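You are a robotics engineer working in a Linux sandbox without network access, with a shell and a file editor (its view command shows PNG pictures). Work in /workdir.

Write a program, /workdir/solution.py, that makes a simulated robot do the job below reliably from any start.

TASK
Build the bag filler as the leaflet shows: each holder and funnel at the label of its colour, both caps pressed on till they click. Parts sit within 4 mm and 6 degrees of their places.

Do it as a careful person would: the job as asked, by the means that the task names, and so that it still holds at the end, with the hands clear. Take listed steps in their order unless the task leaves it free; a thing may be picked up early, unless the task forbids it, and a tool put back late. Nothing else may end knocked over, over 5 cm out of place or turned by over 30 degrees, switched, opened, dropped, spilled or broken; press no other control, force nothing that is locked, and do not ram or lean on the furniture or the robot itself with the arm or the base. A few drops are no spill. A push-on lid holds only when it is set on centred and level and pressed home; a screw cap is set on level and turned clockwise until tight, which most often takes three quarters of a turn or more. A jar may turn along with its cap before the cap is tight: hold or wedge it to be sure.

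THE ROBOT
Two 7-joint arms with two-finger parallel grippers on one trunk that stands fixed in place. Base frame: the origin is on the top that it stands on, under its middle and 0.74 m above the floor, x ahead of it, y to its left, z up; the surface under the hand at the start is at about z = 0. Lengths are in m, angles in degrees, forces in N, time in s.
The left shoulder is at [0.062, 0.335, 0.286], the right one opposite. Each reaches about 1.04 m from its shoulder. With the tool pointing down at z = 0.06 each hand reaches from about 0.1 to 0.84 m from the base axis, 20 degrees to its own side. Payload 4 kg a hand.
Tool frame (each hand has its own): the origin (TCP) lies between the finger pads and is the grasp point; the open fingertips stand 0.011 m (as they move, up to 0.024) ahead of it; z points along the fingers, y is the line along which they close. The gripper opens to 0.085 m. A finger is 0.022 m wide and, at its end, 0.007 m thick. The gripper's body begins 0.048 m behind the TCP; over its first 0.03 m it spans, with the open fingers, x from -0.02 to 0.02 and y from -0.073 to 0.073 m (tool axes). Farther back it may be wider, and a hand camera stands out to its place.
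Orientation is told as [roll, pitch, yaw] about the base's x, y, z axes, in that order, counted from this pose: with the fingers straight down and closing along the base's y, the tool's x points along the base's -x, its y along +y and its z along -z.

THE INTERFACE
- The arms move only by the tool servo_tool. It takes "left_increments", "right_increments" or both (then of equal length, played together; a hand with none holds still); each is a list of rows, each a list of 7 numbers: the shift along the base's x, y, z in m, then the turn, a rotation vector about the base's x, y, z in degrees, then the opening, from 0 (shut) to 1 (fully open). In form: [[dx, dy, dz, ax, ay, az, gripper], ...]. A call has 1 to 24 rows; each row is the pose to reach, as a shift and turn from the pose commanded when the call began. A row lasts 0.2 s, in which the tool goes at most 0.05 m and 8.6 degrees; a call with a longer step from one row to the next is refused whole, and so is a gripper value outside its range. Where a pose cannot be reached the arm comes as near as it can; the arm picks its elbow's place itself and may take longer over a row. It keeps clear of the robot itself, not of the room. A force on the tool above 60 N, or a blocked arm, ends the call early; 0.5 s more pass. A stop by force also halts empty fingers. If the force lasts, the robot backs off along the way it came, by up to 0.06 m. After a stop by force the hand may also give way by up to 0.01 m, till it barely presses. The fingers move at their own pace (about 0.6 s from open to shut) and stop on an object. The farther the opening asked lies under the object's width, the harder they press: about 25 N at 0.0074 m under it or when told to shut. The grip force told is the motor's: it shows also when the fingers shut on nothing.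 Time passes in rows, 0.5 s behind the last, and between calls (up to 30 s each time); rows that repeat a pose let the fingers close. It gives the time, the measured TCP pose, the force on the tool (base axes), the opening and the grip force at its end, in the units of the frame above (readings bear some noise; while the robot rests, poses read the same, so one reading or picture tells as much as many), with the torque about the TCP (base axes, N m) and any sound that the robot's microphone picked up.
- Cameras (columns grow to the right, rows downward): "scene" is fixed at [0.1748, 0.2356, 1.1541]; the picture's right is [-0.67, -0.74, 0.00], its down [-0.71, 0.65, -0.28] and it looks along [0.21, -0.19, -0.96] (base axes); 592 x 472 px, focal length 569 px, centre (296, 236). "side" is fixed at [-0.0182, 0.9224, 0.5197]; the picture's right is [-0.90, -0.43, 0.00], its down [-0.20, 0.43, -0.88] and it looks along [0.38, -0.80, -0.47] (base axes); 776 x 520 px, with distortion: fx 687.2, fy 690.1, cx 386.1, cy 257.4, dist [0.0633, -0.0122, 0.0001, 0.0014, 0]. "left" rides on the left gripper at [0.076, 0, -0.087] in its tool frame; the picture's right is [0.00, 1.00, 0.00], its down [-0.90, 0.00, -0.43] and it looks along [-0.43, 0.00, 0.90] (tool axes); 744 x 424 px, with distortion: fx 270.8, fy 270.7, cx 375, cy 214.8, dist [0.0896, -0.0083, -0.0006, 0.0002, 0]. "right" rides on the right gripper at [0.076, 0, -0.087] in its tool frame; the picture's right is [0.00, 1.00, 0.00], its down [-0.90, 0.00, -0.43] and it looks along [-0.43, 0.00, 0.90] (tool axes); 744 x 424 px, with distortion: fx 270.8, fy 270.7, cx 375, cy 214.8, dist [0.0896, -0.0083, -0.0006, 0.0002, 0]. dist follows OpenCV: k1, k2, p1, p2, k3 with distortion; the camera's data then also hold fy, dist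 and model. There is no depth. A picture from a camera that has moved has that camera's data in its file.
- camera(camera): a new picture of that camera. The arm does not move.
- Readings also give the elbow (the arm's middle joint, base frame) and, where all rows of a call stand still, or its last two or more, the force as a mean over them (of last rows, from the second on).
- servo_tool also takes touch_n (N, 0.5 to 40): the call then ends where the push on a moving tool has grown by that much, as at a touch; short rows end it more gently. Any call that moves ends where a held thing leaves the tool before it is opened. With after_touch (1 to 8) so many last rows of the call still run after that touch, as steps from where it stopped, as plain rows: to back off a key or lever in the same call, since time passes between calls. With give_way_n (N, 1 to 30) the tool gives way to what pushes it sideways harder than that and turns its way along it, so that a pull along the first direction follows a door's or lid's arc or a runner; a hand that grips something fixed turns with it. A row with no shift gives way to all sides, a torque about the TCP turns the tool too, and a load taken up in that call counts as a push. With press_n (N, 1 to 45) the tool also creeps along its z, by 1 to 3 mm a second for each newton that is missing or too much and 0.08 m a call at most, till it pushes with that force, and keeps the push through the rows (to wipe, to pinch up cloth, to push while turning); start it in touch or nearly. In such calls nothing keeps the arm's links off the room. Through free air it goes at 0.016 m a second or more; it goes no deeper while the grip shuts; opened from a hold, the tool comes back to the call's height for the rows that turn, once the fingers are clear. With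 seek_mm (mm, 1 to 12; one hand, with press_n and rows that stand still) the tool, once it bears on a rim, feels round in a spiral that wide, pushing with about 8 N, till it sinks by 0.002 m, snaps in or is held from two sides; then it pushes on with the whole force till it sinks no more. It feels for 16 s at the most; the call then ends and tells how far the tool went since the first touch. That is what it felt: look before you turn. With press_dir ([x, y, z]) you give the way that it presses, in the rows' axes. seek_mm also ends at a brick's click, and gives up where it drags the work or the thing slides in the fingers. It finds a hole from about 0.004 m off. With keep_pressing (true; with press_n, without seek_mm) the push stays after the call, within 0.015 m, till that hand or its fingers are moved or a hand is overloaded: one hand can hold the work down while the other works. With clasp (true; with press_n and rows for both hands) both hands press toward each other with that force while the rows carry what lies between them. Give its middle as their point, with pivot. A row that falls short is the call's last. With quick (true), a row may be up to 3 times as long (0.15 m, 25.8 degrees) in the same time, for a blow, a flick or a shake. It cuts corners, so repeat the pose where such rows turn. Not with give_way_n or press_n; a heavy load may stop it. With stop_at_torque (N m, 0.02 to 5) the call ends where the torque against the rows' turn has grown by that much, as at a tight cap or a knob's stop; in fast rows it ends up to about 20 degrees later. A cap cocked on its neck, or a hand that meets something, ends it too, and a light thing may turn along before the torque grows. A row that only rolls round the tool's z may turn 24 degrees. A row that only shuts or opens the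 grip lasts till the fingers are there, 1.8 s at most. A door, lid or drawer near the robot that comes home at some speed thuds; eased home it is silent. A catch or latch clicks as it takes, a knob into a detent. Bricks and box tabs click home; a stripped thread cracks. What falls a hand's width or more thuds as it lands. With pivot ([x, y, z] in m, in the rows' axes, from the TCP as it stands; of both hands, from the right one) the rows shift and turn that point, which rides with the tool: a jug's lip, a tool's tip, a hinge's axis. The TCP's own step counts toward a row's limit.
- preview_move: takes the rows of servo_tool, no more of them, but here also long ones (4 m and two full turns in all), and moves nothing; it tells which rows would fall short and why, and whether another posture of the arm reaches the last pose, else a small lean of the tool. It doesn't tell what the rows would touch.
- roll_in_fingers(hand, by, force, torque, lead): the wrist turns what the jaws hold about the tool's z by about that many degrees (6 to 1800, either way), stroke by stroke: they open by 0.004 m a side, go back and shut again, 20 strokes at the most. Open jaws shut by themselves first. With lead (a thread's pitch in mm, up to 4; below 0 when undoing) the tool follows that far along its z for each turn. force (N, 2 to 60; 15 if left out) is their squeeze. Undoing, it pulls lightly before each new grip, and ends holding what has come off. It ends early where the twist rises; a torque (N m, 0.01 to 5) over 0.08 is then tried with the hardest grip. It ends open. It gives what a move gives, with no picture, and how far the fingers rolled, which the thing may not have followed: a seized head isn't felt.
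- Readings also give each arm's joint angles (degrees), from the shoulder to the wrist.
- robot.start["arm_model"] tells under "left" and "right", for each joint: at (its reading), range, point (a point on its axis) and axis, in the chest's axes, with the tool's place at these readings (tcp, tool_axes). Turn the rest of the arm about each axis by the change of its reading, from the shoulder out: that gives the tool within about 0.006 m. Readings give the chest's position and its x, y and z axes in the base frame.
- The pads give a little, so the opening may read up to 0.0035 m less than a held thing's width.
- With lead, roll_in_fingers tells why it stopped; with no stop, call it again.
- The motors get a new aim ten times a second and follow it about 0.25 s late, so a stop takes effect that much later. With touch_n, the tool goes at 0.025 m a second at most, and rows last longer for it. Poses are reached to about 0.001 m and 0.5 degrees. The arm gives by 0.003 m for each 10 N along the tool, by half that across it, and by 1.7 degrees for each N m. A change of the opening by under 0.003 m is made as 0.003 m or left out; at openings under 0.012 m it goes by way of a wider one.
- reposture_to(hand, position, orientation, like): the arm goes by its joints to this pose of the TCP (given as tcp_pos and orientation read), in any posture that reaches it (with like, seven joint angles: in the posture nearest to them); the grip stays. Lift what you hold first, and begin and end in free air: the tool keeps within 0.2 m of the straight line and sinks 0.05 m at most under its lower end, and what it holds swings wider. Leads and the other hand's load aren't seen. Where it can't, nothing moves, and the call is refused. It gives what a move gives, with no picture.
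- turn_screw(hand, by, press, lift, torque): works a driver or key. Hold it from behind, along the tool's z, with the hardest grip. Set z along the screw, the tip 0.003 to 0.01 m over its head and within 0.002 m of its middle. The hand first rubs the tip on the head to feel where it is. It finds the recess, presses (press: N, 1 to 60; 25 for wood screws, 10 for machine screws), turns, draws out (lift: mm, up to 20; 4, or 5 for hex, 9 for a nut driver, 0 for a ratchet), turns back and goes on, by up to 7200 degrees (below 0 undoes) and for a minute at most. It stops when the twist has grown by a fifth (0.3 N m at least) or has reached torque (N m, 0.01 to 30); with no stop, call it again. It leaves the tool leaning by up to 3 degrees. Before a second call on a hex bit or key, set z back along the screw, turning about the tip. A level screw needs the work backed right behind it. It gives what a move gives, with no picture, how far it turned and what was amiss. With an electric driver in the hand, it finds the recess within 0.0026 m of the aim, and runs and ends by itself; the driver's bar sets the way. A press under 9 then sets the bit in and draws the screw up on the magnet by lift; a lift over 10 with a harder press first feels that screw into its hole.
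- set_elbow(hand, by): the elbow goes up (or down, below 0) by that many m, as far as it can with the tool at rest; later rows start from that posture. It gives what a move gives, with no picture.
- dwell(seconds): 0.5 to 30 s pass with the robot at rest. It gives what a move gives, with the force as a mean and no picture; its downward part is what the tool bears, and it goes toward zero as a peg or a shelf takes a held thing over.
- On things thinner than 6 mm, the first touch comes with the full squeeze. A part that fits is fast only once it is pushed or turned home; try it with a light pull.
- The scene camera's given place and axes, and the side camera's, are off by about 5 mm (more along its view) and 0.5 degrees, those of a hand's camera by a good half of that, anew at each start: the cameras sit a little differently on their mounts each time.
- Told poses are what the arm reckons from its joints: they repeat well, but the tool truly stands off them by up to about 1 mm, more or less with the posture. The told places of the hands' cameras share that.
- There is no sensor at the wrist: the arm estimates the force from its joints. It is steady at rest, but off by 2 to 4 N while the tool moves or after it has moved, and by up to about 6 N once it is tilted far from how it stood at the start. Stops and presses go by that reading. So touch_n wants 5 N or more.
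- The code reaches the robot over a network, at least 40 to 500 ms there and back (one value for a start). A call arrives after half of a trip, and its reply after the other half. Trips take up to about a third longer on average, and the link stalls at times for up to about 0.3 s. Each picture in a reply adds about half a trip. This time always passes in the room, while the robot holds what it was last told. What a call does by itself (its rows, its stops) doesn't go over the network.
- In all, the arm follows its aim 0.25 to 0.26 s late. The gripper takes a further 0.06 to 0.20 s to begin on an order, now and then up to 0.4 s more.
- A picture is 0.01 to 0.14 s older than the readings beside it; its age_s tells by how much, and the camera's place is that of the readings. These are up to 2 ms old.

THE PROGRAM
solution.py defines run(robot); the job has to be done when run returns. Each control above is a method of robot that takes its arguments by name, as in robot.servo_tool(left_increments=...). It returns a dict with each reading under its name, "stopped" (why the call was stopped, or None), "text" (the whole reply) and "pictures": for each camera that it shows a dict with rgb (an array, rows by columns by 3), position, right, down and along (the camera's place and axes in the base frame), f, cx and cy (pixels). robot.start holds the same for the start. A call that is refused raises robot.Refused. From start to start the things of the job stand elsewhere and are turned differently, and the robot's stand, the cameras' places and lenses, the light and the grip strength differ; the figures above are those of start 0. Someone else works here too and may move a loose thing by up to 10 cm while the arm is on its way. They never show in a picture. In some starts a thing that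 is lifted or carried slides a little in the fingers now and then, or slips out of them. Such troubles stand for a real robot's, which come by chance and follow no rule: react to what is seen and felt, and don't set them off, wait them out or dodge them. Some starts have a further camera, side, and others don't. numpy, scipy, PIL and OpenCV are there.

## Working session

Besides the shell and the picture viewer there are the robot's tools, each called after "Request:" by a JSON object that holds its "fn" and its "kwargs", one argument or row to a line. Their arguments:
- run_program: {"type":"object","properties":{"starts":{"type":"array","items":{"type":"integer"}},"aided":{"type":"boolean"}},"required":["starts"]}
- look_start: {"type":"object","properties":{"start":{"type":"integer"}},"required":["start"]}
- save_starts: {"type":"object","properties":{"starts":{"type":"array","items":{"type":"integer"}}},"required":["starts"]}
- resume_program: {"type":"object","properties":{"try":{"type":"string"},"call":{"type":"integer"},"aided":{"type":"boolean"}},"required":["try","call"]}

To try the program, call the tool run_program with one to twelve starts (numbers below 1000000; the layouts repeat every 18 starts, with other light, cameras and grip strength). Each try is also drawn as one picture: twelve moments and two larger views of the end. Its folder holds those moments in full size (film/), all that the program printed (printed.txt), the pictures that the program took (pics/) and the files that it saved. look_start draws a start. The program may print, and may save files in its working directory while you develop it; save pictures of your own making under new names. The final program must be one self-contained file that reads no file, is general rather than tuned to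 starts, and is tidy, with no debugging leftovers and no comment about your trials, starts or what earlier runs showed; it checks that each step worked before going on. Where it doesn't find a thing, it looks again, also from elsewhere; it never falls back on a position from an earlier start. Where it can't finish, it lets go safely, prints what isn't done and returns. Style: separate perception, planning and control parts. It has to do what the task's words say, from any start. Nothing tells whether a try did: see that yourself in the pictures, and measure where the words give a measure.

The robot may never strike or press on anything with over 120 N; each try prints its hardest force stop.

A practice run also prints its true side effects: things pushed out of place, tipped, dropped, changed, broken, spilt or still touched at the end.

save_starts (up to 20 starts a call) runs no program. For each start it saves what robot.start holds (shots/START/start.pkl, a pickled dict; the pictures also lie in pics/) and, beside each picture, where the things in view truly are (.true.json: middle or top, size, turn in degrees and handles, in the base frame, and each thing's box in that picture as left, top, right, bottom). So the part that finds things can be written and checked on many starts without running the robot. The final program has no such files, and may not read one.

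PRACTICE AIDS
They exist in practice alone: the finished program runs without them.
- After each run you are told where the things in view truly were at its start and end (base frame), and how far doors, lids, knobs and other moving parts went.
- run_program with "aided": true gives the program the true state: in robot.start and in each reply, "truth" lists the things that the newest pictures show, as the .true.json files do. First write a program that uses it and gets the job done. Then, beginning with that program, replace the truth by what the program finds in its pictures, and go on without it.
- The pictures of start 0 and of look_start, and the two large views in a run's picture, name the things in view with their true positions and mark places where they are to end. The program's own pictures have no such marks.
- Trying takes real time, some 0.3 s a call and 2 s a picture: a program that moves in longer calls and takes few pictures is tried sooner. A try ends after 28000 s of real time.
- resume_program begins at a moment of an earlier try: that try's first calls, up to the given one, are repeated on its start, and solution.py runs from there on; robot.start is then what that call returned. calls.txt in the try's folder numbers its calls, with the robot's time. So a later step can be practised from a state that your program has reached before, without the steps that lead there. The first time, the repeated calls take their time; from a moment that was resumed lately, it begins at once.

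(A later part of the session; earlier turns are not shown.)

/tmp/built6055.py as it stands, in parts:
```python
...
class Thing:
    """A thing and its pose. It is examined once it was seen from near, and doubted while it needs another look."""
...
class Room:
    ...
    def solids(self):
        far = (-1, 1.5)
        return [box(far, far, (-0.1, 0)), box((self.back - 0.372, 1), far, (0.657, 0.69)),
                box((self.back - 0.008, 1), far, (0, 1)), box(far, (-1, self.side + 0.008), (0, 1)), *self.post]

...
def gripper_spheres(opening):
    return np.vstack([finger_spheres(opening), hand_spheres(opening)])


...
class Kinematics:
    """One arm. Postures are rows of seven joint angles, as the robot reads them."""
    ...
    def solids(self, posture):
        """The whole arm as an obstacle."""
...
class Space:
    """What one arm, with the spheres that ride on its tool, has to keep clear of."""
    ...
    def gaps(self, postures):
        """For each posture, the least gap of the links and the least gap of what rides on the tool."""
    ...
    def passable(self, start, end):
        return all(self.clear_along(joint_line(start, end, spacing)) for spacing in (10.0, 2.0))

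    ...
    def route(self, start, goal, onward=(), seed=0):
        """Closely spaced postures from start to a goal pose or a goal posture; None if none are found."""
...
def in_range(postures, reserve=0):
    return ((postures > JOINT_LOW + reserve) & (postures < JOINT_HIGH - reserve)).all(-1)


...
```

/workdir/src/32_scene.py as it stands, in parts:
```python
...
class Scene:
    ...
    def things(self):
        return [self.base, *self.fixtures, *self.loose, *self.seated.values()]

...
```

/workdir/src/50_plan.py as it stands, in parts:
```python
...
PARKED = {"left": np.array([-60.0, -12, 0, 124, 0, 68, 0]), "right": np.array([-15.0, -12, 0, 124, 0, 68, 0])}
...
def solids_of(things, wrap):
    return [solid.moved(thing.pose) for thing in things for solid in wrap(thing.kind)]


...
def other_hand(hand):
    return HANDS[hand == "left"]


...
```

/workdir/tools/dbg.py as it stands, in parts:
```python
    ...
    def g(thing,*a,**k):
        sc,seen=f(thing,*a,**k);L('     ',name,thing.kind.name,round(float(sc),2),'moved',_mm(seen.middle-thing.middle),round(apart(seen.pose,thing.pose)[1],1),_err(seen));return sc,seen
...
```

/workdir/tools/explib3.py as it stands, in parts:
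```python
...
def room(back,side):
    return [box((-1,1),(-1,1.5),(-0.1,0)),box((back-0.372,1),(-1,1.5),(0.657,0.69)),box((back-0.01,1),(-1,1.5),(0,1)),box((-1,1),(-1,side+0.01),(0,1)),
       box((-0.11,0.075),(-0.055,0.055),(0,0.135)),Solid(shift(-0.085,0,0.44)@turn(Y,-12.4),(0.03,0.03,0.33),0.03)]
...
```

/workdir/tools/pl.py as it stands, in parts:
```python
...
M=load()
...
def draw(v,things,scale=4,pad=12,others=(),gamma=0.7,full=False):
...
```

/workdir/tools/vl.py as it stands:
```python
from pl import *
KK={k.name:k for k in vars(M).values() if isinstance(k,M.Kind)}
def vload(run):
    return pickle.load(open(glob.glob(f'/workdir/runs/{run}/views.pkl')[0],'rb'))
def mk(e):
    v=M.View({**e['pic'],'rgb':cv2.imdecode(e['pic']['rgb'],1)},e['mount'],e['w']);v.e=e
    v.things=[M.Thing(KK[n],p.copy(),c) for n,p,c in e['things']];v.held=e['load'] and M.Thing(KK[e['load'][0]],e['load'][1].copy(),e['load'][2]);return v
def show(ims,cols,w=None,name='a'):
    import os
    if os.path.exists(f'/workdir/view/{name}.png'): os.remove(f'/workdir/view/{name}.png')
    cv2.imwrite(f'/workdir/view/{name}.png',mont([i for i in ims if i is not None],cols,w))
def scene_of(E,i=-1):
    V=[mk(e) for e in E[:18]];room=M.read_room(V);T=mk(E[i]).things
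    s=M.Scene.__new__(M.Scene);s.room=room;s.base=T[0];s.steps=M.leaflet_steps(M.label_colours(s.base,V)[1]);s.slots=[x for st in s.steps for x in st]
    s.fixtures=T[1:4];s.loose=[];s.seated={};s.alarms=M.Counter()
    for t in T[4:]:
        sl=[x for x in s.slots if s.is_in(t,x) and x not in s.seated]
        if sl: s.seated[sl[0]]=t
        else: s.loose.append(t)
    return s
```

```bash
cd /workdir/runs && for s in 3 7 4; do echo == $s; grep "press_n': 24\|press_n': 40\|heard" 018_start$s/log.txt | cut -c1-190; done; echo; grep -n "PLAN\|SETBACK\|IDENT\|REVISE\|NOTICE" 018_start13/log.txt | cut -c1-210 | head -40
```

```text
== 3
   250 servo l 10 {'press_n': 24, 'press_dir': [0, 0, -1]} t489 [150.8, 7.5, 177.0] F [-0.5, 3.8, 25.6] w 0.0  {'heard': 'snap'}
   278 servo l 9 {'touch_n': 6.0} t538 [427.1, 49.5, 178.3] F [-0.7, 1.9, 1.7] w 0.0 TOUCH {'heard': 'snap'}
   279 servo l 10 {'press_n': 24, 'press_dir': [0, 0, -1]} t540 [427.7, 48.3, 178.1] F [-1.7, 4.8, 22.4] w 0.0  
== 7
   271 servo l 9 {'touch_n': 6.0} t576 [280.5, 241.8, 178.4] F [2.5, 0.4, 1.1] w 0.0 TOUCH {'heard': 'snap'}
   272 servo l 10 {'press_n': 24, 'press_dir': [0, 0, -1]} t579 [281.4, 242.0, 178.1] F [-2.5, 1.2, 24.2] w 0.0  
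   303 servo l 9 {'touch_n': 6.0} t642 [263.3, -32.4, 178.3] F [2.6, 0.1, 3.3] w 0.0 TOUCH {'heard': 'snap'}
   304 servo l 10 {'press_n': 24, 'press_dir': [0, 0, -1]} t645 [263.6, -34.0, 178.3] F [0.7, 1.9, 23.4] w 0.0  
== 4
   283 servo l 10 {'press_n': 24, 'press_dir': [0, 0, -1]} t580 [415.7, 301.8, 176.9] F [-0.9, -0.2, 24.2] w 0.0  {'heard': 'snap'}
   319 servo l 10 {'press_n': 24, 'press_dir': [0, 0, -1]} t642 [184.9, 144.1, 176.9] F [-1.2, 3.4, 22.1] w 0.0  {'heard': 'snap'}

61:REVISE 18 views cpu 68 gone [] new [('funnel', [0.485, -0.225, 0.023], 0.57, 'err[0.8, -0.5, 0.1] tilt 76.9/77', np.True_)] missing []
117:IDENT funnel True 4 views [ 0.484 -0.224  0.023] sup 0.66 err[0.5, -0.2, 0.1] tilt 77.5/77 cpu 3
149:IDENT holder False 4 views [ 0.156 -0.39   0.018] sup 0.31 err[14.8, 47.5, -7.8] tilt 87.7/0 dyaw 59.5 cpu 20
150:REVISE 4 views cpu 48 gone [] new [('holder', [0.141, -0.437, 0.026], 0.57, 'err[0.4, 0.5, 0.0] tilt 0.0/0 dyaw -0.1', np.True_)] missing []
164:IDENT holder True 4 views [ 0.141 -0.437  0.026] sup 0.79 err[0.5, 0.4, 0.2] tilt 179.6/0 dyaw 0.2 cpu 3
165:PLAN call 159 yellow holder [ 0.156 -0.131  0.034] -> yellow holder left grip 0 tilts 0/0 cpu 0 MB 444 real 503
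200:PLAN call 185 green holder [ 0.134 -0.254  0.034] -> green holder left grip 0 tilts 15/15 cpu 0 MB 444 real 529
214:SETBACK the holder has slipped out of the left hand
226:REVISE 3 views cpu 3 gone [] new [('holder', [0.221, -0.072, 0.026], 0.68, 'err[0.4, -0.2, 0.0] tilt 0.0/0 dyaw 0.5', False)] missing []
227:PLAN call 206 green holder [ 0.221 -0.072  0.026] -> green holder right grip 3 tilts 0/0 cpu 0 MB 444 real 555
256:PLAN call 226 white stopper [ 0.226 -0.345  0.047] -> [ 0.404 -0.496  0.039] right grip 0 tilts 15/15 cpu 10 MB 444 real 593
285:PLAN call 249 red holder [ 0.141 -0.437  0.026] -> [ 0.196 -0.016  0.018] right grip 3 tilts 45/45 cpu 8 MB 444 real 624
335:IDENT holder True 4 views [ 0.197 -0.016  0.018] sup 0.79 err[0.0, 0.3, 0.3] tilt 90.3/90 dyaw 0.2 cpu 5
336:PLAN call 293 red holder [ 0.197 -0.016  0.018] -> red holder left grip 3 tilts 45/45 cpu 0 MB 444 real 678
345:SETBACK the holder can't be reached with the fingers
362:IDENT holder True 4 views [ 0.197 -0.016  0.018] sup 0.76 err[0.1, 0.3, 0.4] tilt 89.5/90 dyaw 0.2 cpu 5
363:PLAN call 316 red holder [ 0.197 -0.016  0.018] -> red holder left grip 3 tilts 45/45 cpu 0 MB 444 real 722
376:SETBACK the holder can't be reached with the fingers
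396:IDENT holder True 4 views [ 0.197 -0.016  0.018] sup 0.78 err[0.0, 0.3, 0.4] tilt 90.3/90 dyaw 0.2 cpu 5
397:PLAN call 346 red holder [ 0.197 -0.016  0.018] -> red holder left grip 4 tilts 45/45 cpu 0 MB 444 real 763
411:SETBACK the holder can't be reached with the fingers
433:IDENT holder True 4 views [ 0.197 -0.016  0.018] sup 0.78 err[0.0, 0.2, 0.2] tilt 90.5/90 dyaw 0.3 cpu 5
434:PLAN call 379 red holder [ 0.197 -0.016  0.018] -> red holder left grip 3 tilts 45/45 cpu 0 MB 444 real 802
447:SETBACK the holder can't be reached with the fingers
469:IDENT holder True 4 views [ 0.197 -0.016  0.018] sup 0.77 err[0.0, 0.3, 0.3] tilt 90.2/90 dyaw 0.2 cpu 4
470:PLAN call 411 red holder [ 0.197 -0.016  0.018] -> red holder left grip 3 tilts 45/45 cpu 0 MB 444 real 838
481:SETBACK the holder can't be reached with the fingers
503:IDENT holder True 4 views [ 0.197 -0.016  0.019] sup 0.74 err[-0.1, 0.3, 0.6] tilt 89.5/90 dyaw 0.2 cpu 5
504:PLAN call 441 red holder [ 0.197 -0.016  0.019] -> red holder left grip 3 tilts 45/45 cpu 0 MB 444 real 874
517:SETBACK the holder can't be reached with the fingers
537:IDENT holder True 4 views [ 0.197 -0.016  0.018] sup 0.77 err[0.0, 0.4, 0.4] tilt 89.8/90 dyaw 0.1 cpu 5
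538:PLAN call 471 red holder [ 0.197 -0.016  0.018] -> red holder left grip 4 tilts 45/45 cpu 0 MB 444 real 911
550:SETBACK the holder can't be reached with the fingers
570:IDENT holder True 4 views [ 0.197 -0.016  0.018] sup 0.75 err[0.0, 0.3, 0.4] tilt 89.9/90 dyaw 0.2 cpu 5
571:PLAN call 500 red holder [ 0.197 -0.016  0.018] -> red holder left grip 3 tilts 45/45 cpu 0 MB 444 real 942
583:SETBACK the holder can't be reached with the fingers
603:IDENT holder True 4 views [ 0.197 -0.016  0.018] sup 0.77 err[0.0, 0.4, 0.5] tilt 89.8/90 dyaw 0.1 cpu 5
604:PLAN call 529 red holder [ 0.197 -0.016  0.018] -> red holder left grip 3 tilts 45/45 cpu 0 MB 444 real 976
616:SETBACK the holder can't be reached with the fingers
636:IDENT holder True 4 views [ 0.197 -0.016  0.018] sup 0.76 err[-0.1, 0.3, 0.3] tilt 90.0/90 dyaw 0.2 cpu 4
```

```bash
cd /workdir/runs && grep -n "PLAN\|SETBACK\|IDENT\|REVISE\|NOTICE" 018_start12/log.txt | cut -c1-210 | head -16
```

```text
43:REVISE 18 views cpu 55 gone [] new [('funnel', [0.473, -0.194, 0.05], 0.55, 'err[1.6, -1.5, -0.2] tilt 0.0/0', np.True_)] missing []
80:IDENT funnel True 4 views [ 0.472 -0.193  0.05 ] sup 0.60 err[1.0, -0.2, -0.2] tilt 0.0/0 cpu 2
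81:PLAN call 78 yellow holder [ 0.27  -0.078  0.034] -> yellow holder left grip 0 tilts 0/0 cpu 0 MB 443 real 304
114:PLAN call 102 red holder [ 0.251 -0.235  0.034] -> red holder left grip 0 tilts 0/0 cpu 0 MB 443 real 330
145:PLAN call 124 green holder [ 0.228 -0.166  0.034] -> green holder right grip 0 tilts 0/0 cpu 0 MB 443 real 353
179:PLAN call 149 brown upright [0.414 0.511 0.078] -> second upright left grip 0 tilts 15/15 cpu 0 MB 443 real 387
210:PLAN call 171 brown upright [0.413 0.586 0.078] -> first upright left grip 0 tilts 0/0 cpu 0 MB 443 real 409
222:SETBACK the upright has slipped out of the left hand
229:REVISE 3 views cpu 140 gone [] new [('upright', [0.49, 0.564, 0.018], 0.69, 'err[0.9, -0.8, 0.7] tilt 101.1/101 dyaw 17.8', True)] missing []
241:IDENT upright True 4 views [0.489 0.564 0.017] sup 0.77 err[0.3, -1.1, 0.5] tilt 100.8/101 dyaw -1.2 cpu 3
242:SETBACK no way was found to bring the first upright to its place
253:IDENT upright True 4 views [0.489 0.564 0.018] sup 0.77 err[0.2, -1.0, 0.6] tilt 100.9/101 dyaw -0.9 cpu 4
254:SETBACK no way was found to bring the first upright to its place
265:IDENT upright True 4 views [0.489 0.564 0.017] sup 0.70 err[-0.0, -1.0, 0.0] tilt 100.4/101 dyaw -3.0 cpu 4
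266:SETBACK no way was found to bring the first upright to its place
277:IDENT upright True 4 views [0.489 0.564 0.017] sup 0.75 err[0.1, -1.0, 0.4] tilt 100.8/101 dyaw -1.1 cpu 3
```

```bash
cd /workdir/runs && sed -n 336,348p 018_start13/log.txt | cut -c1-230; sed -n 397,412p 018_start13/log.txt | cut -c1-230; echo; grep -n -B9 "SETBACK" 018_start10/log.txt | cut -c1-200
```

```text
PLAN call 293 red holder [ 0.197 -0.016  0.018] -> red holder left grip 3 tilts 45/45 cpu 0 MB 444 real 678
   294 servo l 16  t663 [171.2, 388.1, 107.7] F [0.2, -1.5, -1.7] w 27.9  
   295 repos l 0  t665 [171.8, 388.6, 107.8] F [0.7, -1.0, -0.8] w 27.9  
   296 servo l 24  t670 [249.0, 38.2, 92.3] F [0.2, -1.4, -1.4] w 27.9  
   297 servo l 2  t672 [248.6, 38.1, 92.2] F [0.0, -1.6, -1.6] w 71.9  
   298 LOOK l view 63 take
      followed holder 0.73 moved [-0.4, -0.9, -0.0] 0.9 err[-0.4, -0.6, 0.3] tilt 90.3/90 dyaw 1.2
   299 servo l 2  t674 [248.5, 37.9, 92.2] F [0.4, -1.0, -1.9] w 71.9  
   300 servo l 18 {'touch_n': 6.0} t676 [224.9, 14.3, 59.2] F [0.8, -1.5, -2.1] w 71.9 TOUCH (hand on the other arm) 
SETBACK the holder can't be reached with the fingers
   301 servo l 2  t678 [225.1, 13.8, 59.5] F [0.6, 0.2, -2.2] w 71.9  
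   302 servo l 6 {'touch_n': 12.0} t679 [235.6, 23.4, 74.3] F [0.2, -2.3, -0.8] w 71.9  
   303 servo l 4  t681 [264.8, 54.8, 116.3] F [0.5, -3.3, -0.5] w 71.9  
PLAN call 346 red holder [ 0.197 -0.016  0.018] -> red holder left grip 4 tilts 45/45 cpu 0 MB 444 real 763
   347 servo r 24  t806 [339.8, -259.7, 198.2] F [0.8, 1.5, -0.2] w 71.9  
   348 servo r 14  t809 [285.0, -364.2, 251.9] F [0.4, 1.0, -0.6] w 71.9  
   349 repos r 0  t812 [285.0, -364.2, 252.2] F [-0.7, -0.5, 0.1] w 71.9  
   350 servo r 5  t813 [257.2, -381.9, 270.2] F [0.1, -0.6, 1.2] w 71.9  
   351 servo l 24  t820 [358.4, 258.6, 149.1] F [0.1, -1.7, -1.4] w 71.9  
   352 servo l 2  t821 [358.8, 245.2, 147.4] F [0.2, -2.5, -1.0] w 71.9  
   353 repos l 0  t822 [358.8, 245.2, 147.4] F [0.7, -1.9, -1.1] w 71.9  
   354 servo l 13  t825 [245.7, 35.0, 87.6] F [0.5, -2.7, -1.3] w 71.9  
   355 servo l 2  t827 [245.9, 35.2, 87.7] F [0.6, -2.8, -1.5] w 63.9  
   356 LOOK l view 73 take
      followed holder 0.84 moved [-0.3, -1.1, 0.0] 0.4 err[-0.2, -0.8, 0.4] tilt 90.3/90 dyaw 0.6
   357 servo l 2  t828 [246.0, 34.4, 87.8] F [1.2, -2.5, -1.3] w 63.9  
   358 servo l 16 {'touch_n': 6.0} t831 [218.4, 6.0, 52.2] F [0.5, -2.7, 0.1] w 63.9 TOUCH 
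SETBACK the holder can't be reached with the fingers
   359 servo l 2  t832 [218.8, 6.2, 52.0] F [-0.6, -3.1, 1.3] w 64.5  

128-   124 servo r 2  t281 [257.2, -381.5, 270.6] F [0.1, -0.2, -1.4] w 85.3  
129-   125 servo l 15  t285 [361.6, 206.6, 153.3] F [-0.9, -0.3, 1.3] w 85.3  
130-   126 repos l 0  t287 [362.0, 207.1, 153.5] F [-1.4, -0.2, 1.0] w 85.3  
131-   127 servo l 16  t291 [173.4, -177.0, 131.2] F [0.1, 0.4, -0.4] w 85.3  
132-   128 servo l 2  t292 [173.6, -176.9, 131.1] F [0.1, 0.4, -0.4] w 56.5  
133-   129 LOOK l view 32 take
134-      followed holder 0.66 moved [1.8, -0.3, 0.0] 0.1 err[1.5, -0.3, 0.0] tilt 0.1/0 dyaw -0.2
135-   130 servo l 2  t294 [175.7, -177.7, 131.1] F [-0.2, 0.4, -0.6] w 56.5  
136-   131 servo l 15 {'touch_n': 6.0} t297 [175.7, -178.2, 79.2] F [-0.7, 0.3, 0.5] w 56.5 TOUCH 
137:SETBACK the holder can't be reached with the fingers
--
711-   574 LOOK l view 119 take
712-      followed stopper 0.66 moved [0.4, -2.2, 0.0] 0.1 err[0.0, -2.6, 0.1] tilt 96.5/97
713-   575 servo l 2  t1222 [404.2, -399.0, 69.3] F [-1.0, 0.7, -0.8] w 37.4  
714-   576 servo l 15 {'touch_n': 6.0} t1226 [404.5, -453.5, 25.5] F [-1.6, 1.0, -0.5] w 37.4  
715-   577 LOOK l view 120 _grasp
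716-      followed stopper 0.67 moved [-0.2, 0.2, 0.1] 0.1 err[-0.2, -2.4, 0.2] tilt 96.5/97
717-   578 servo l 2  t1227 [404.5, -453.4, 25.4] F [-1.6, 1.0, -0.5] w 17.6  
718-   579 servo l 5 {'touch_n': 12.0} t1229 [403.9, -453.6, 37.6] F [-1.1, 1.3, -1.2] w 17.6  
719-   580 servo l 3  t1230 [403.4, -453.7, 66.2] F [-1.8, 0.2, -0.6] w 17.6  
720:SETBACK the left arm found no way
--
782-      inhand stopper 0.23 moved [-0.0, -0.1, 0.1] 0.0 err[0.7, -0.3, 0.5] tilt 0.2/1
783-      followed funnel 0.68 moved [-0.4, 0.2, 0.0] 0.0 err[-1.8, 0.0, -0.4] tilt 0.1/0
784-   632 servo r 2  t1342 [246.5, 127.6, 221.3] F [-0.4, 0.6, 1.9] w 17.6  
785-   633 servo r 17 {'touch_n': 6.0} t1345 [246.4, 128.0, 199.8] F [0.6, -0.9, 3.3] w 17.6 TOUCH 
786-   634 servo r 2  t1346 [246.4, 128.0, 199.9] F [1.6, 0.2, 2.9] w 38.5  
787-   635 servo r 5 {'touch_n': 12.0} t1348 [263.4, 125.0, 210.0] F [-1.2, 0.7, 0.2] w 38.5  
788-   636 servo r 4  t1349 [306.0, 117.4, 234.4] F [-0.5, 0.8, 0.8] w 38.5  
789-   637 LOOK r view 131 confirm
790-      followed stopper 0.46 moved [-1.6, 0.1, 0.3] 0.1 err[-1.4, 0.2, 0.2] tilt 0.1/0
791:SETBACK the stopper doesn't sit right in its place
```

```bash
cd /workdir/tools && export OMP_NUM_THREADS=1 && sed -n 137,160p ../runs/018_start10/log.txt | cut -c1-200 | grep -v "servo\|repos"; cat > t_b.py <<'EOF'
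from vl import *
E=vload('018_start13');E2=vload('018_start10')
ims=[draw(v,v.things[4:],1,full=True) for v in map(mk,[E[63],E[73],E2[32],E2[33]])]
show(ims,2)
EOF
python3 t_b.py
```

```text
SETBACK the holder can't be reached with the fingers
   139 LOOK r view 33 views_from
   143 LOOK r view 34 views_from
   147 LOOK r view 35 views_from
   149 LOOK r view 36 views_from
IDENT holder False 4 views [ 0.165 -0.19   0.041] sup 0.11 err[-8.8, 39.4, 7.4] tilt 90.8/0 dyaw -0.2 cpu 18
REVISE 4 views cpu 3 gone [] new [('holder', [0.174, -0.23, 0.034], 0.71, 'err[-0.4, -0.5, 0.0] tilt 0.0/0 dyaw -0.7', False)] missing []
PLAN call 149 green holder [ 0.18  -0.293  0.034] -> green holder left grip 0 tilts 15/15 cpu 1 MB 455 real 420
```

View /workdir/view/a.png

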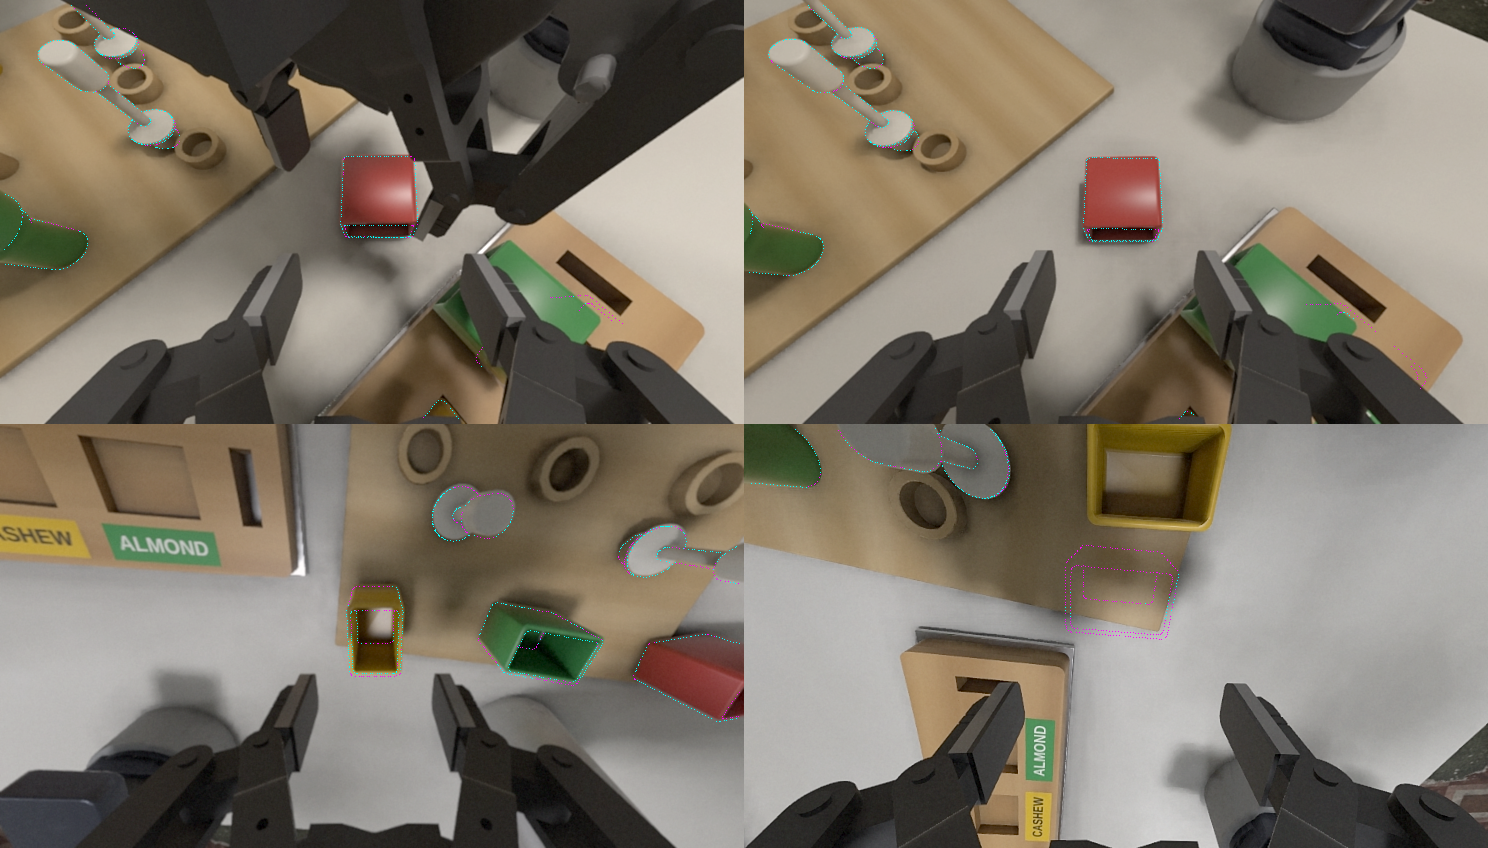

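```bash
cd /workdir/runs && sed -n 227,335p 018_start13/log.txt | cut -c1-170 | awk 'NR<30 || NR>58'
```

```text
PLAN call 206 green holder [ 0.221 -0.072  0.026] -> green holder right grip 3 tilts 0/0 cpu 0 MB 444 real 555
   207 servo r 13  t473 [221.5, -72.1, 121.0] F [-0.4, 0.3, -0.3] w 85.3  
   208 repos r 0  t475 [221.0, -72.0, 121.5] F [0.9, -0.4, -0.1] w 85.3  
   209 servo r 2  t476 [221.0, -72.0, 121.4] F [0.9, -0.3, 0.0] w 72.5  
   210 LOOK r view 46 take
      followed holder 0.73 moved [0.2, 0.3, 0.0] 0.2 err[0.5, 0.1, 0.0] tilt 0.0/0 dyaw 0.3
   211 servo r 2  t478 [222.0, -71.8, 121.4] F [0.4, -0.2, -0.1] w 72.5  
   212 servo r 16 {'touch_n': 6.0} t482 [221.4, -71.7, 50.9] F [0.2, -1.1, 0.3] w 71.9  
   213 LOOK r view 47 _grasp
      followed holder 0.73 moved [-0.1, -0.1, 0.1] 0.3 err[0.4, 0.0, 0.1] tilt 0.3/0 dyaw 0.4
   214 servo r 2  t484 [221.4, -71.7, 51.1] F [0.1, -1.1, 0.6] w 52.1  
   215 servo r 5 {'touch_n': 12.0} t486 [221.4, -71.8, 62.4] F [0.4, 0.5, -1.6] w 52.1  
   216 servo r 3  t487 [221.6, -72.5, 100.7] F [0.4, 1.5, -0.9] w 52.1  
      lowered mean z 105 -> 95 13 15
   217 servo r 15  t491 [204.9, 115.7, 109.5] F [0.4, -0.7, -1.0] w 52.1  
   218 LOOK r view 48 _lined_up
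      inhand holder 0.7 moved [0.1, -0.0, 0.0] 0.1 err[0.1, 0.3, 0.5] tilt 0.3/0 dyaw -0.2
      followed base 0.78 moved [0.5, 0.6, 0.0] 0.1 err[0.5, 0.1, 1.3] tilt 0.0/0 dyaw -0.3
   219 servo r 3  t493 [205.6, 116.2, 83.0] F [1.2, -1.2, -3.1] w 52.1  
   220 LOOK r view 49 _lined_up
      inhand holder 0.7 moved [0.1, 0.1, -0.1] 0.1 err[0.7, 1.0, -0.1] tilt 0.3/0 dyaw -0.2
      followed base 0.75 moved [0.1, 0.3, -0.1] 0.0 err[0.6, 0.4, 1.2] tilt 0.0/0 dyaw -0.2
   221 servo r 2  t495 [205.5, 116.3, 83.2] F [1.2, -1.1, -2.9] w 52.1  
   222 servo r 13 {'touch_n': 6.0} t497 [205.6, 116.6, 69.1] F [0.5, 0.0, 0.1] w 52.1 TOUCH 
   223 servo r 2  t499 [205.6, 116.6, 69.1] F [0.6, -0.3, -0.3] w 71.9  
   224 servo r 6 {'touch_n': 12.0} t501 [205.2, 116.9, 89.7] F [0.4, 1.1, -0.3] w 71.9  
   225 servo r 4  t502 [205.4, 117.1, 139.3] F [-0.8, -0.6, -1.6] w 71.9  
   226 LOOK r view 50 confirm
      followed holder 0.8 moved [0.2, 0.2, 0.1] 0.7 err[-0.1, 0.8, 0.2] tilt 0.7/0 dyaw 0.0
PLAN call 249 red holder [ 0.141 -0.437  0.026] -> [ 0.196 -0.016  0.018] right grip 3 tilts 45/45 cpu 8 MB 444 real 624
   250 servo r 19  t566 [330.1, -41.6, 110.8] F [0.8, -0.5, 0.8] w 37.5  
   251 repos r 0  t568 [330.5, -42.0, 111.2] F [-0.3, -0.4, 0.6] w 37.5  
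   252 servo r 6  t570 [221.0, -111.6, 99.6] F [-0.1, -0.4, 1.8] w 37.5  
   253 repos r 0  t572 [221.2, -111.1, 99.8] F [0.1, -0.2, 0.4] w 37.5  
   254 servo r 4  t574 [179.4, -173.9, 122.3] F [0.7, 0.4, 2.2] w 37.5  
   255 repos r 0  t576 [179.8, -174.2, 122.0] F [0.1, -0.7, 1.9] w 37.5  
   256 servo r 3  t577 [175.6, -211.6, 131.6] F [0.0, 1.1, 0.1] w 37.5  
   257 repos r 0  t578 [175.7, -211.5, 131.6] F [-0.4, -0.8, -0.5] w 37.5  
   258 servo r 2  t579 [181.2, -235.5, 134.0] F [0.2, -0.4, -1.8] w 37.5  
   259 repos r 0  t580 [180.7, -235.5, 134.5] F [0.1, -0.2, -1.2] w 37.5  
   260 servo r 6  t582 [174.3, -381.0, 113.8] F [-1.2, 0.5, -1.1] w 37.5  
   261 repos r 0  t584 [152.6, -423.0, 113.4] F [0.5, 0.2, -0.1] w 37.5  
   262 servo r 2  t585 [152.7, -422.9, 113.4] F [0.6, 0.2, -0.2] w 72.8  
   263 LOOK r view 55 take
      followed holder 0.76 moved [-0.6, -0.4, -0.1] 0.1 err[-0.1, -0.0, 0.2] tilt 179.6/0 dyaw 0.3
   264 servo r 2  t586 [152.7, -422.9, 113.4] F [0.6, 0.1, -0.2] w 72.8  
   265 servo r 15 {'touch_n': 6.0} t590 [152.2, -423.2, 44.2] F [0.8, 0.2, 1.1] w 72.8  
   266 LOOK r view 56 _grasp
      followed holder 0.76 moved [0.0, -0.2, -0.1] 0.2 err[-0.1, -0.2, 0.0] tilt 179.4/0 dyaw 0.4
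   267 servo r 2  t592 [152.3, -423.3, 44.4] F [0.7, 0.4, 1.6] w 52.1  
   268 servo r 4 {'touch_n': 12.0} t594 [152.2, -423.0, 55.8] F [0.2, -0.1, -0.1] w 52.1  
   269 servo r 3  t595 [151.8, -423.4, 83.8] F [0.0, 0.2, 1.0] w 52.1  
      lowered mean z 118 -> 107 57 69
   270 servo r 24  t602 [195.3, -215.6, 112.0] F [0.4, -1.9, 0.6] w 52.1  
   271 servo r 11  t604 [213.2, -68.8, 87.2] F [1.2, 0.2, 0.2] w 52.1  
   272 repos r 0  t606 [213.5, -68.3, 87.7] F [0.5, -0.3, 0.8] w 52.1  
   273 servo r 6  t608 [208.3, -3.4, 75.5] F [0.7, 0.7, 0.7] w 52.1  
   274 LOOK r view 57 _lined_up
      inhand holder 0.78 moved [-0.1, 0.2, -1.1] 0.1 err[0.2, 0.6, -1.4] tilt 90.0/90 dyaw 0.1
   275 servo r 3  t610 [209.0, -2.8, 43.0] F [1.0, -0.1, 2.6] w 52.1  
   276 servo r 10 {'touch_n': 6.0} t612 [209.6, -3.0, 35.5] F [0.3, 0.2, 3.5] w 52.1 TOUCH 
   277 servo r 2  t613 [209.6, -3.0, 35.5] F [0.1, 0.2, 2.6] w 71.9  
   278 servo r 6 {'touch_n': 12.0} t615 [219.2, 6.2, 49.2] F [0.8, 1.4, 0.3] w 71.9  
   279 servo r 4  t616 [243.8, 32.3, 85.6] F [-0.6, 0.0, 0.5] w 71.9  
   280 LOOK r view 58 put
      followed holder 0.81 moved [1.0, 0.3, -0.0] 0.5 err[0.0, 0.3, -0.2] tilt 89.9/90 dyaw 0.5
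   281 servo r 16  t621 [186.3, 2.9, 89.9] F [0.6, 1.4, 0.4] w 71.9  
   282 LOOK r view 59 views_from
   283 servo r 24  t627 [176.5, -21.4, 84.4] F [0.5, 1.9, 1.1] w 71.9  
   284 servo r 9  t629 [175.9, -23.8, 85.1] F [0.6, 1.6, 0.3] w 71.9  
   285 repos r 0  t630 [175.6, -24.3, 85.0] F [0.5, -0.6, 0.6] w 71.9  
   286 servo r 16  t634 [175.6, -24.1, 88.6] F [0.5, 0.6, -0.9] w 71.9  
   287 repos r 0  t636 [175.6, -24.7, 88.6] F [0.8, 1.3, -0.5] w 71.9  
   288 servo r 6  t638 [176.4, -23.7, 90.1] F [0.5, 0.5, 0.9] w 71.9  
   289 LOOK r view 60 views_from
   290 servo r 17  t642 [203.7, -35.9, 89.9] F [0.3, 1.1, -1.2] w 71.9  
   291 LOOK r view 61 views_from
   292 servo r 16  t646 [216.5, -10.0, 89.7] F [0.9, -0.2, -0.7] w 71.9  
   293 LOOK r view 62 views_from
IDENT holder True 4 views [ 0.197 -0.016  0.018] sup 0.79 err[0.0, 0.3, 0.3] tilt 90.3/90 dyaw 0.2 cpu 5
```

```bash
cd /workdir/tools && export OMP_NUM_THREADS=1 && cat > t_b.py <<'EOF'
from vl import *
E=vload('018_start13')
for i in range(50,66):
    e=E[i];g=[t for t in e['truth'] or [] if t['name'].startswith('green bag')]
    print(i,e['n'],e['tag'],e['hand'],g and (g[0]['centre'],g[0]['tilt']),e['q']['right'].round(), e['q']['left'].round())
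s=scene_of(E,62);e=E[62]
arm=M.Kinematics('right');idle=M.Kinematics('left')
sp=M.Space(arm,s.room.solids+idle.solids(e['q']['left'])+M.solids_of(s.things,M.rough_solids),M.gripper_spheres(0.072))
q=e['q']['right'];print(sp.gaps(q),M.in_range(q))
for seed in range(3):
    t0=time.time();r=sp.route(q,M.PARKED['right'],seed=seed);print(r is not None and len(r),round(time.time()-t0,1))
EOF
python3 t_b.py
```

```text
50 226 confirm right ([0.206, 0.116, 0.044], 0) [67. 32. -7. 96.  5. 52. 11.] [-38. -13.  17. 125.   4.  68.  -7.]
51 229 take right ([0.206, 0.116, 0.044], 0) [ 20.  10.  28. 132.  -3.  55.  10.] [-38. -13.  17. 125.   4.  68.  -7.]
52 232 _grasp right ([0.206, 0.116, 0.044], 0) [ 16.  20.  25. 140. -10.  37.  18.] [-38. -13.  17. 125.   4.  68.  -7.]
53 243 _lined_up right ([0.206, 0.116, 0.044], 0) [ 16.  56.  78. 100. -47.  85.  45.] [-38. -13.  17. 125.   4.  68.  -7.]
54 249 put right ([0.206, 0.116, 0.044], 0) [ 14.  55.  78.  95. -45.  89.  42.] [-38. -13.  17. 125.   4.  68.  -7.]
55 263 take right ([0.206, 0.116, 0.044], 0) [-22.  50. -60. 142.  46.  75. -35.] [-38. -13.  17. 125.   4.  68.  -7.]
56 266 _grasp right ([0.206, 0.116, 0.044], 0) [-16.  63. -49. 143.  60.  69. -46.] [-38. -13.  17. 125.   4.  68.  -7.]
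57 274 _lined_up right ([0.206, 0.116, 0.044], 0) [ 27.  84. -79.  78.  43. 104. 120.] [-38. -13.  17. 125.   4.  68.  -7.]
58 280 put right ([0.206, 0.116, 0.044], 0) [ 32.  80. -72.  65.  39. 108. 130.] [-38. -13.  17. 125.   4.  68.  -7.]
59 282 views_from right ([0.206, 0.116, 0.044], 0) [ 14.  72. -96. 125.  76.  75. 157.] [-38. -13.  17. 125.   4.  68.  -7.]
60 289 views_from right ([0.206, 0.116, 0.044], 0) [ 20.  50. -69. 118.  46.  56. -92.] [-38. -13.  17. 125.   4.  68.  -7.]
61 291 views_from right ([0.206, 0.116, 0.044], 0) [ 24.  61. -81. 118.  62.  79. -22.] [-38. -13.  17. 125.   4.  68.  -7.]
62 293 views_from right ([0.206, 0.116, 0.044], 0) [ 22.  69. -92. 126.  79.  86.  49.] [-38. -13.  17. 125.   4.  68.  -7.]
63 298 take left ([0.204, 0.089, 0.044], 90) [ 22.  69. -92. 126.  79.  86.  49.] [-20.  65. -66. 121.  22.  35.  84.]
64 307 views_from right ([0.204, 0.089, 0.044], 90) [  16.   83. -105.  126.   80.   88.  153.] [-76. -12. -12. 123.  -3.  68.   5.]
65 312 views_from right ([0.204, 0.089, 0.044], 90) [  16.   64.  -85.  118.   58.   71. -105.] [-76. -12. -12. 123.  -3.  68.   5.]
(array([0.065]), array([0.03683024])) True
False 0.8
False 1.2
42 0.6
```

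```bash
cd /workdir/tools && export OMP_NUM_THREADS=1 && cat > t_route.py <<'EOF'
from vl import *
import sys
def cases(run):
    E=vload(run);s=scene_of(E,30)
    for i in range(24,len(E),2):
        e=E[i];h=e['hand'];o=M.other_hand(h)
        if e['load']: continue
        things=[M.Thing(KK[n],p,c) for n,p,c in e['things']]
        sp=M.Space(M.Kinematics(h),s.room.solids+M.Kinematics(o).solids(e['q'][o])+M.solids_of(things,M.rough_solids),M.gripper_spheres(e['w']))
        if e['tag']!='_grasp': yield i,e,sp
n=0;fails=[];T0=time.time();ln=0
for run in sys.argv[1:]:
    for i,e,sp in cases(run):
        h=e['hand'];q=e['q'][h]
        if sp.passable(q,M.PARKED[h]): continue
        n+=1;res=[sp.route(q,M.PARKED[h],seed=k) for k in range(3)];ok=[r is not None for r in res];ln+=np.mean([len(r) for r in res if r is not None] or [0])
        if not all(ok): fails.append((run[4:],i,e['tag'],sum(ok),np.round(sp.gaps(q),3).ravel().tolist()))
print(n,'cases',len(fails),'with fails','%.1f s each'%((time.time()-T0)/n/3),'len %.1f'%(ln/n));[print(f) for f in fails]
EOF
(python3 t_route.py 018_start13 018_start12 018_start4 > /tmp/p1.txt 2>&1 & python3 t_route.py 018_start3 018_start10 018_start7 > /tmp/p2.txt 2>&1; wait); cat /tmp/p1.txt /tmp/p2.txt
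```

```text
26 cases 7 with fails 0.8 s each len 40.4
('start13', 58, 'put', 2, [0.065, 0.023])
('start13', 60, 'views_from', 0, [0.028, 0.037])
('start13', 62, 'views_from', 1, [0.065, 0.037])
('start13', 64, 'views_from', 2, [0.065, 0.036])
('start13', 66, 'views_from', 1, [0.065, 0.036])
('start4', 98, 'views_from', 1, [0.056, 0.021])
('start4', 100, 'views_from', 2, [0.065, 0.028])
41 cases 4 with fails 0.6 s each len 40.1
('start10', 92, 'take', 1, [0.027, 0.047])
('start10', 114, 'put', 2, [0.027, 0.051])
('start10', 116, 'views_from', 1, [0.027, 0.036])
('start7', 82, 'take', 1, [0.033, 0.04])
```

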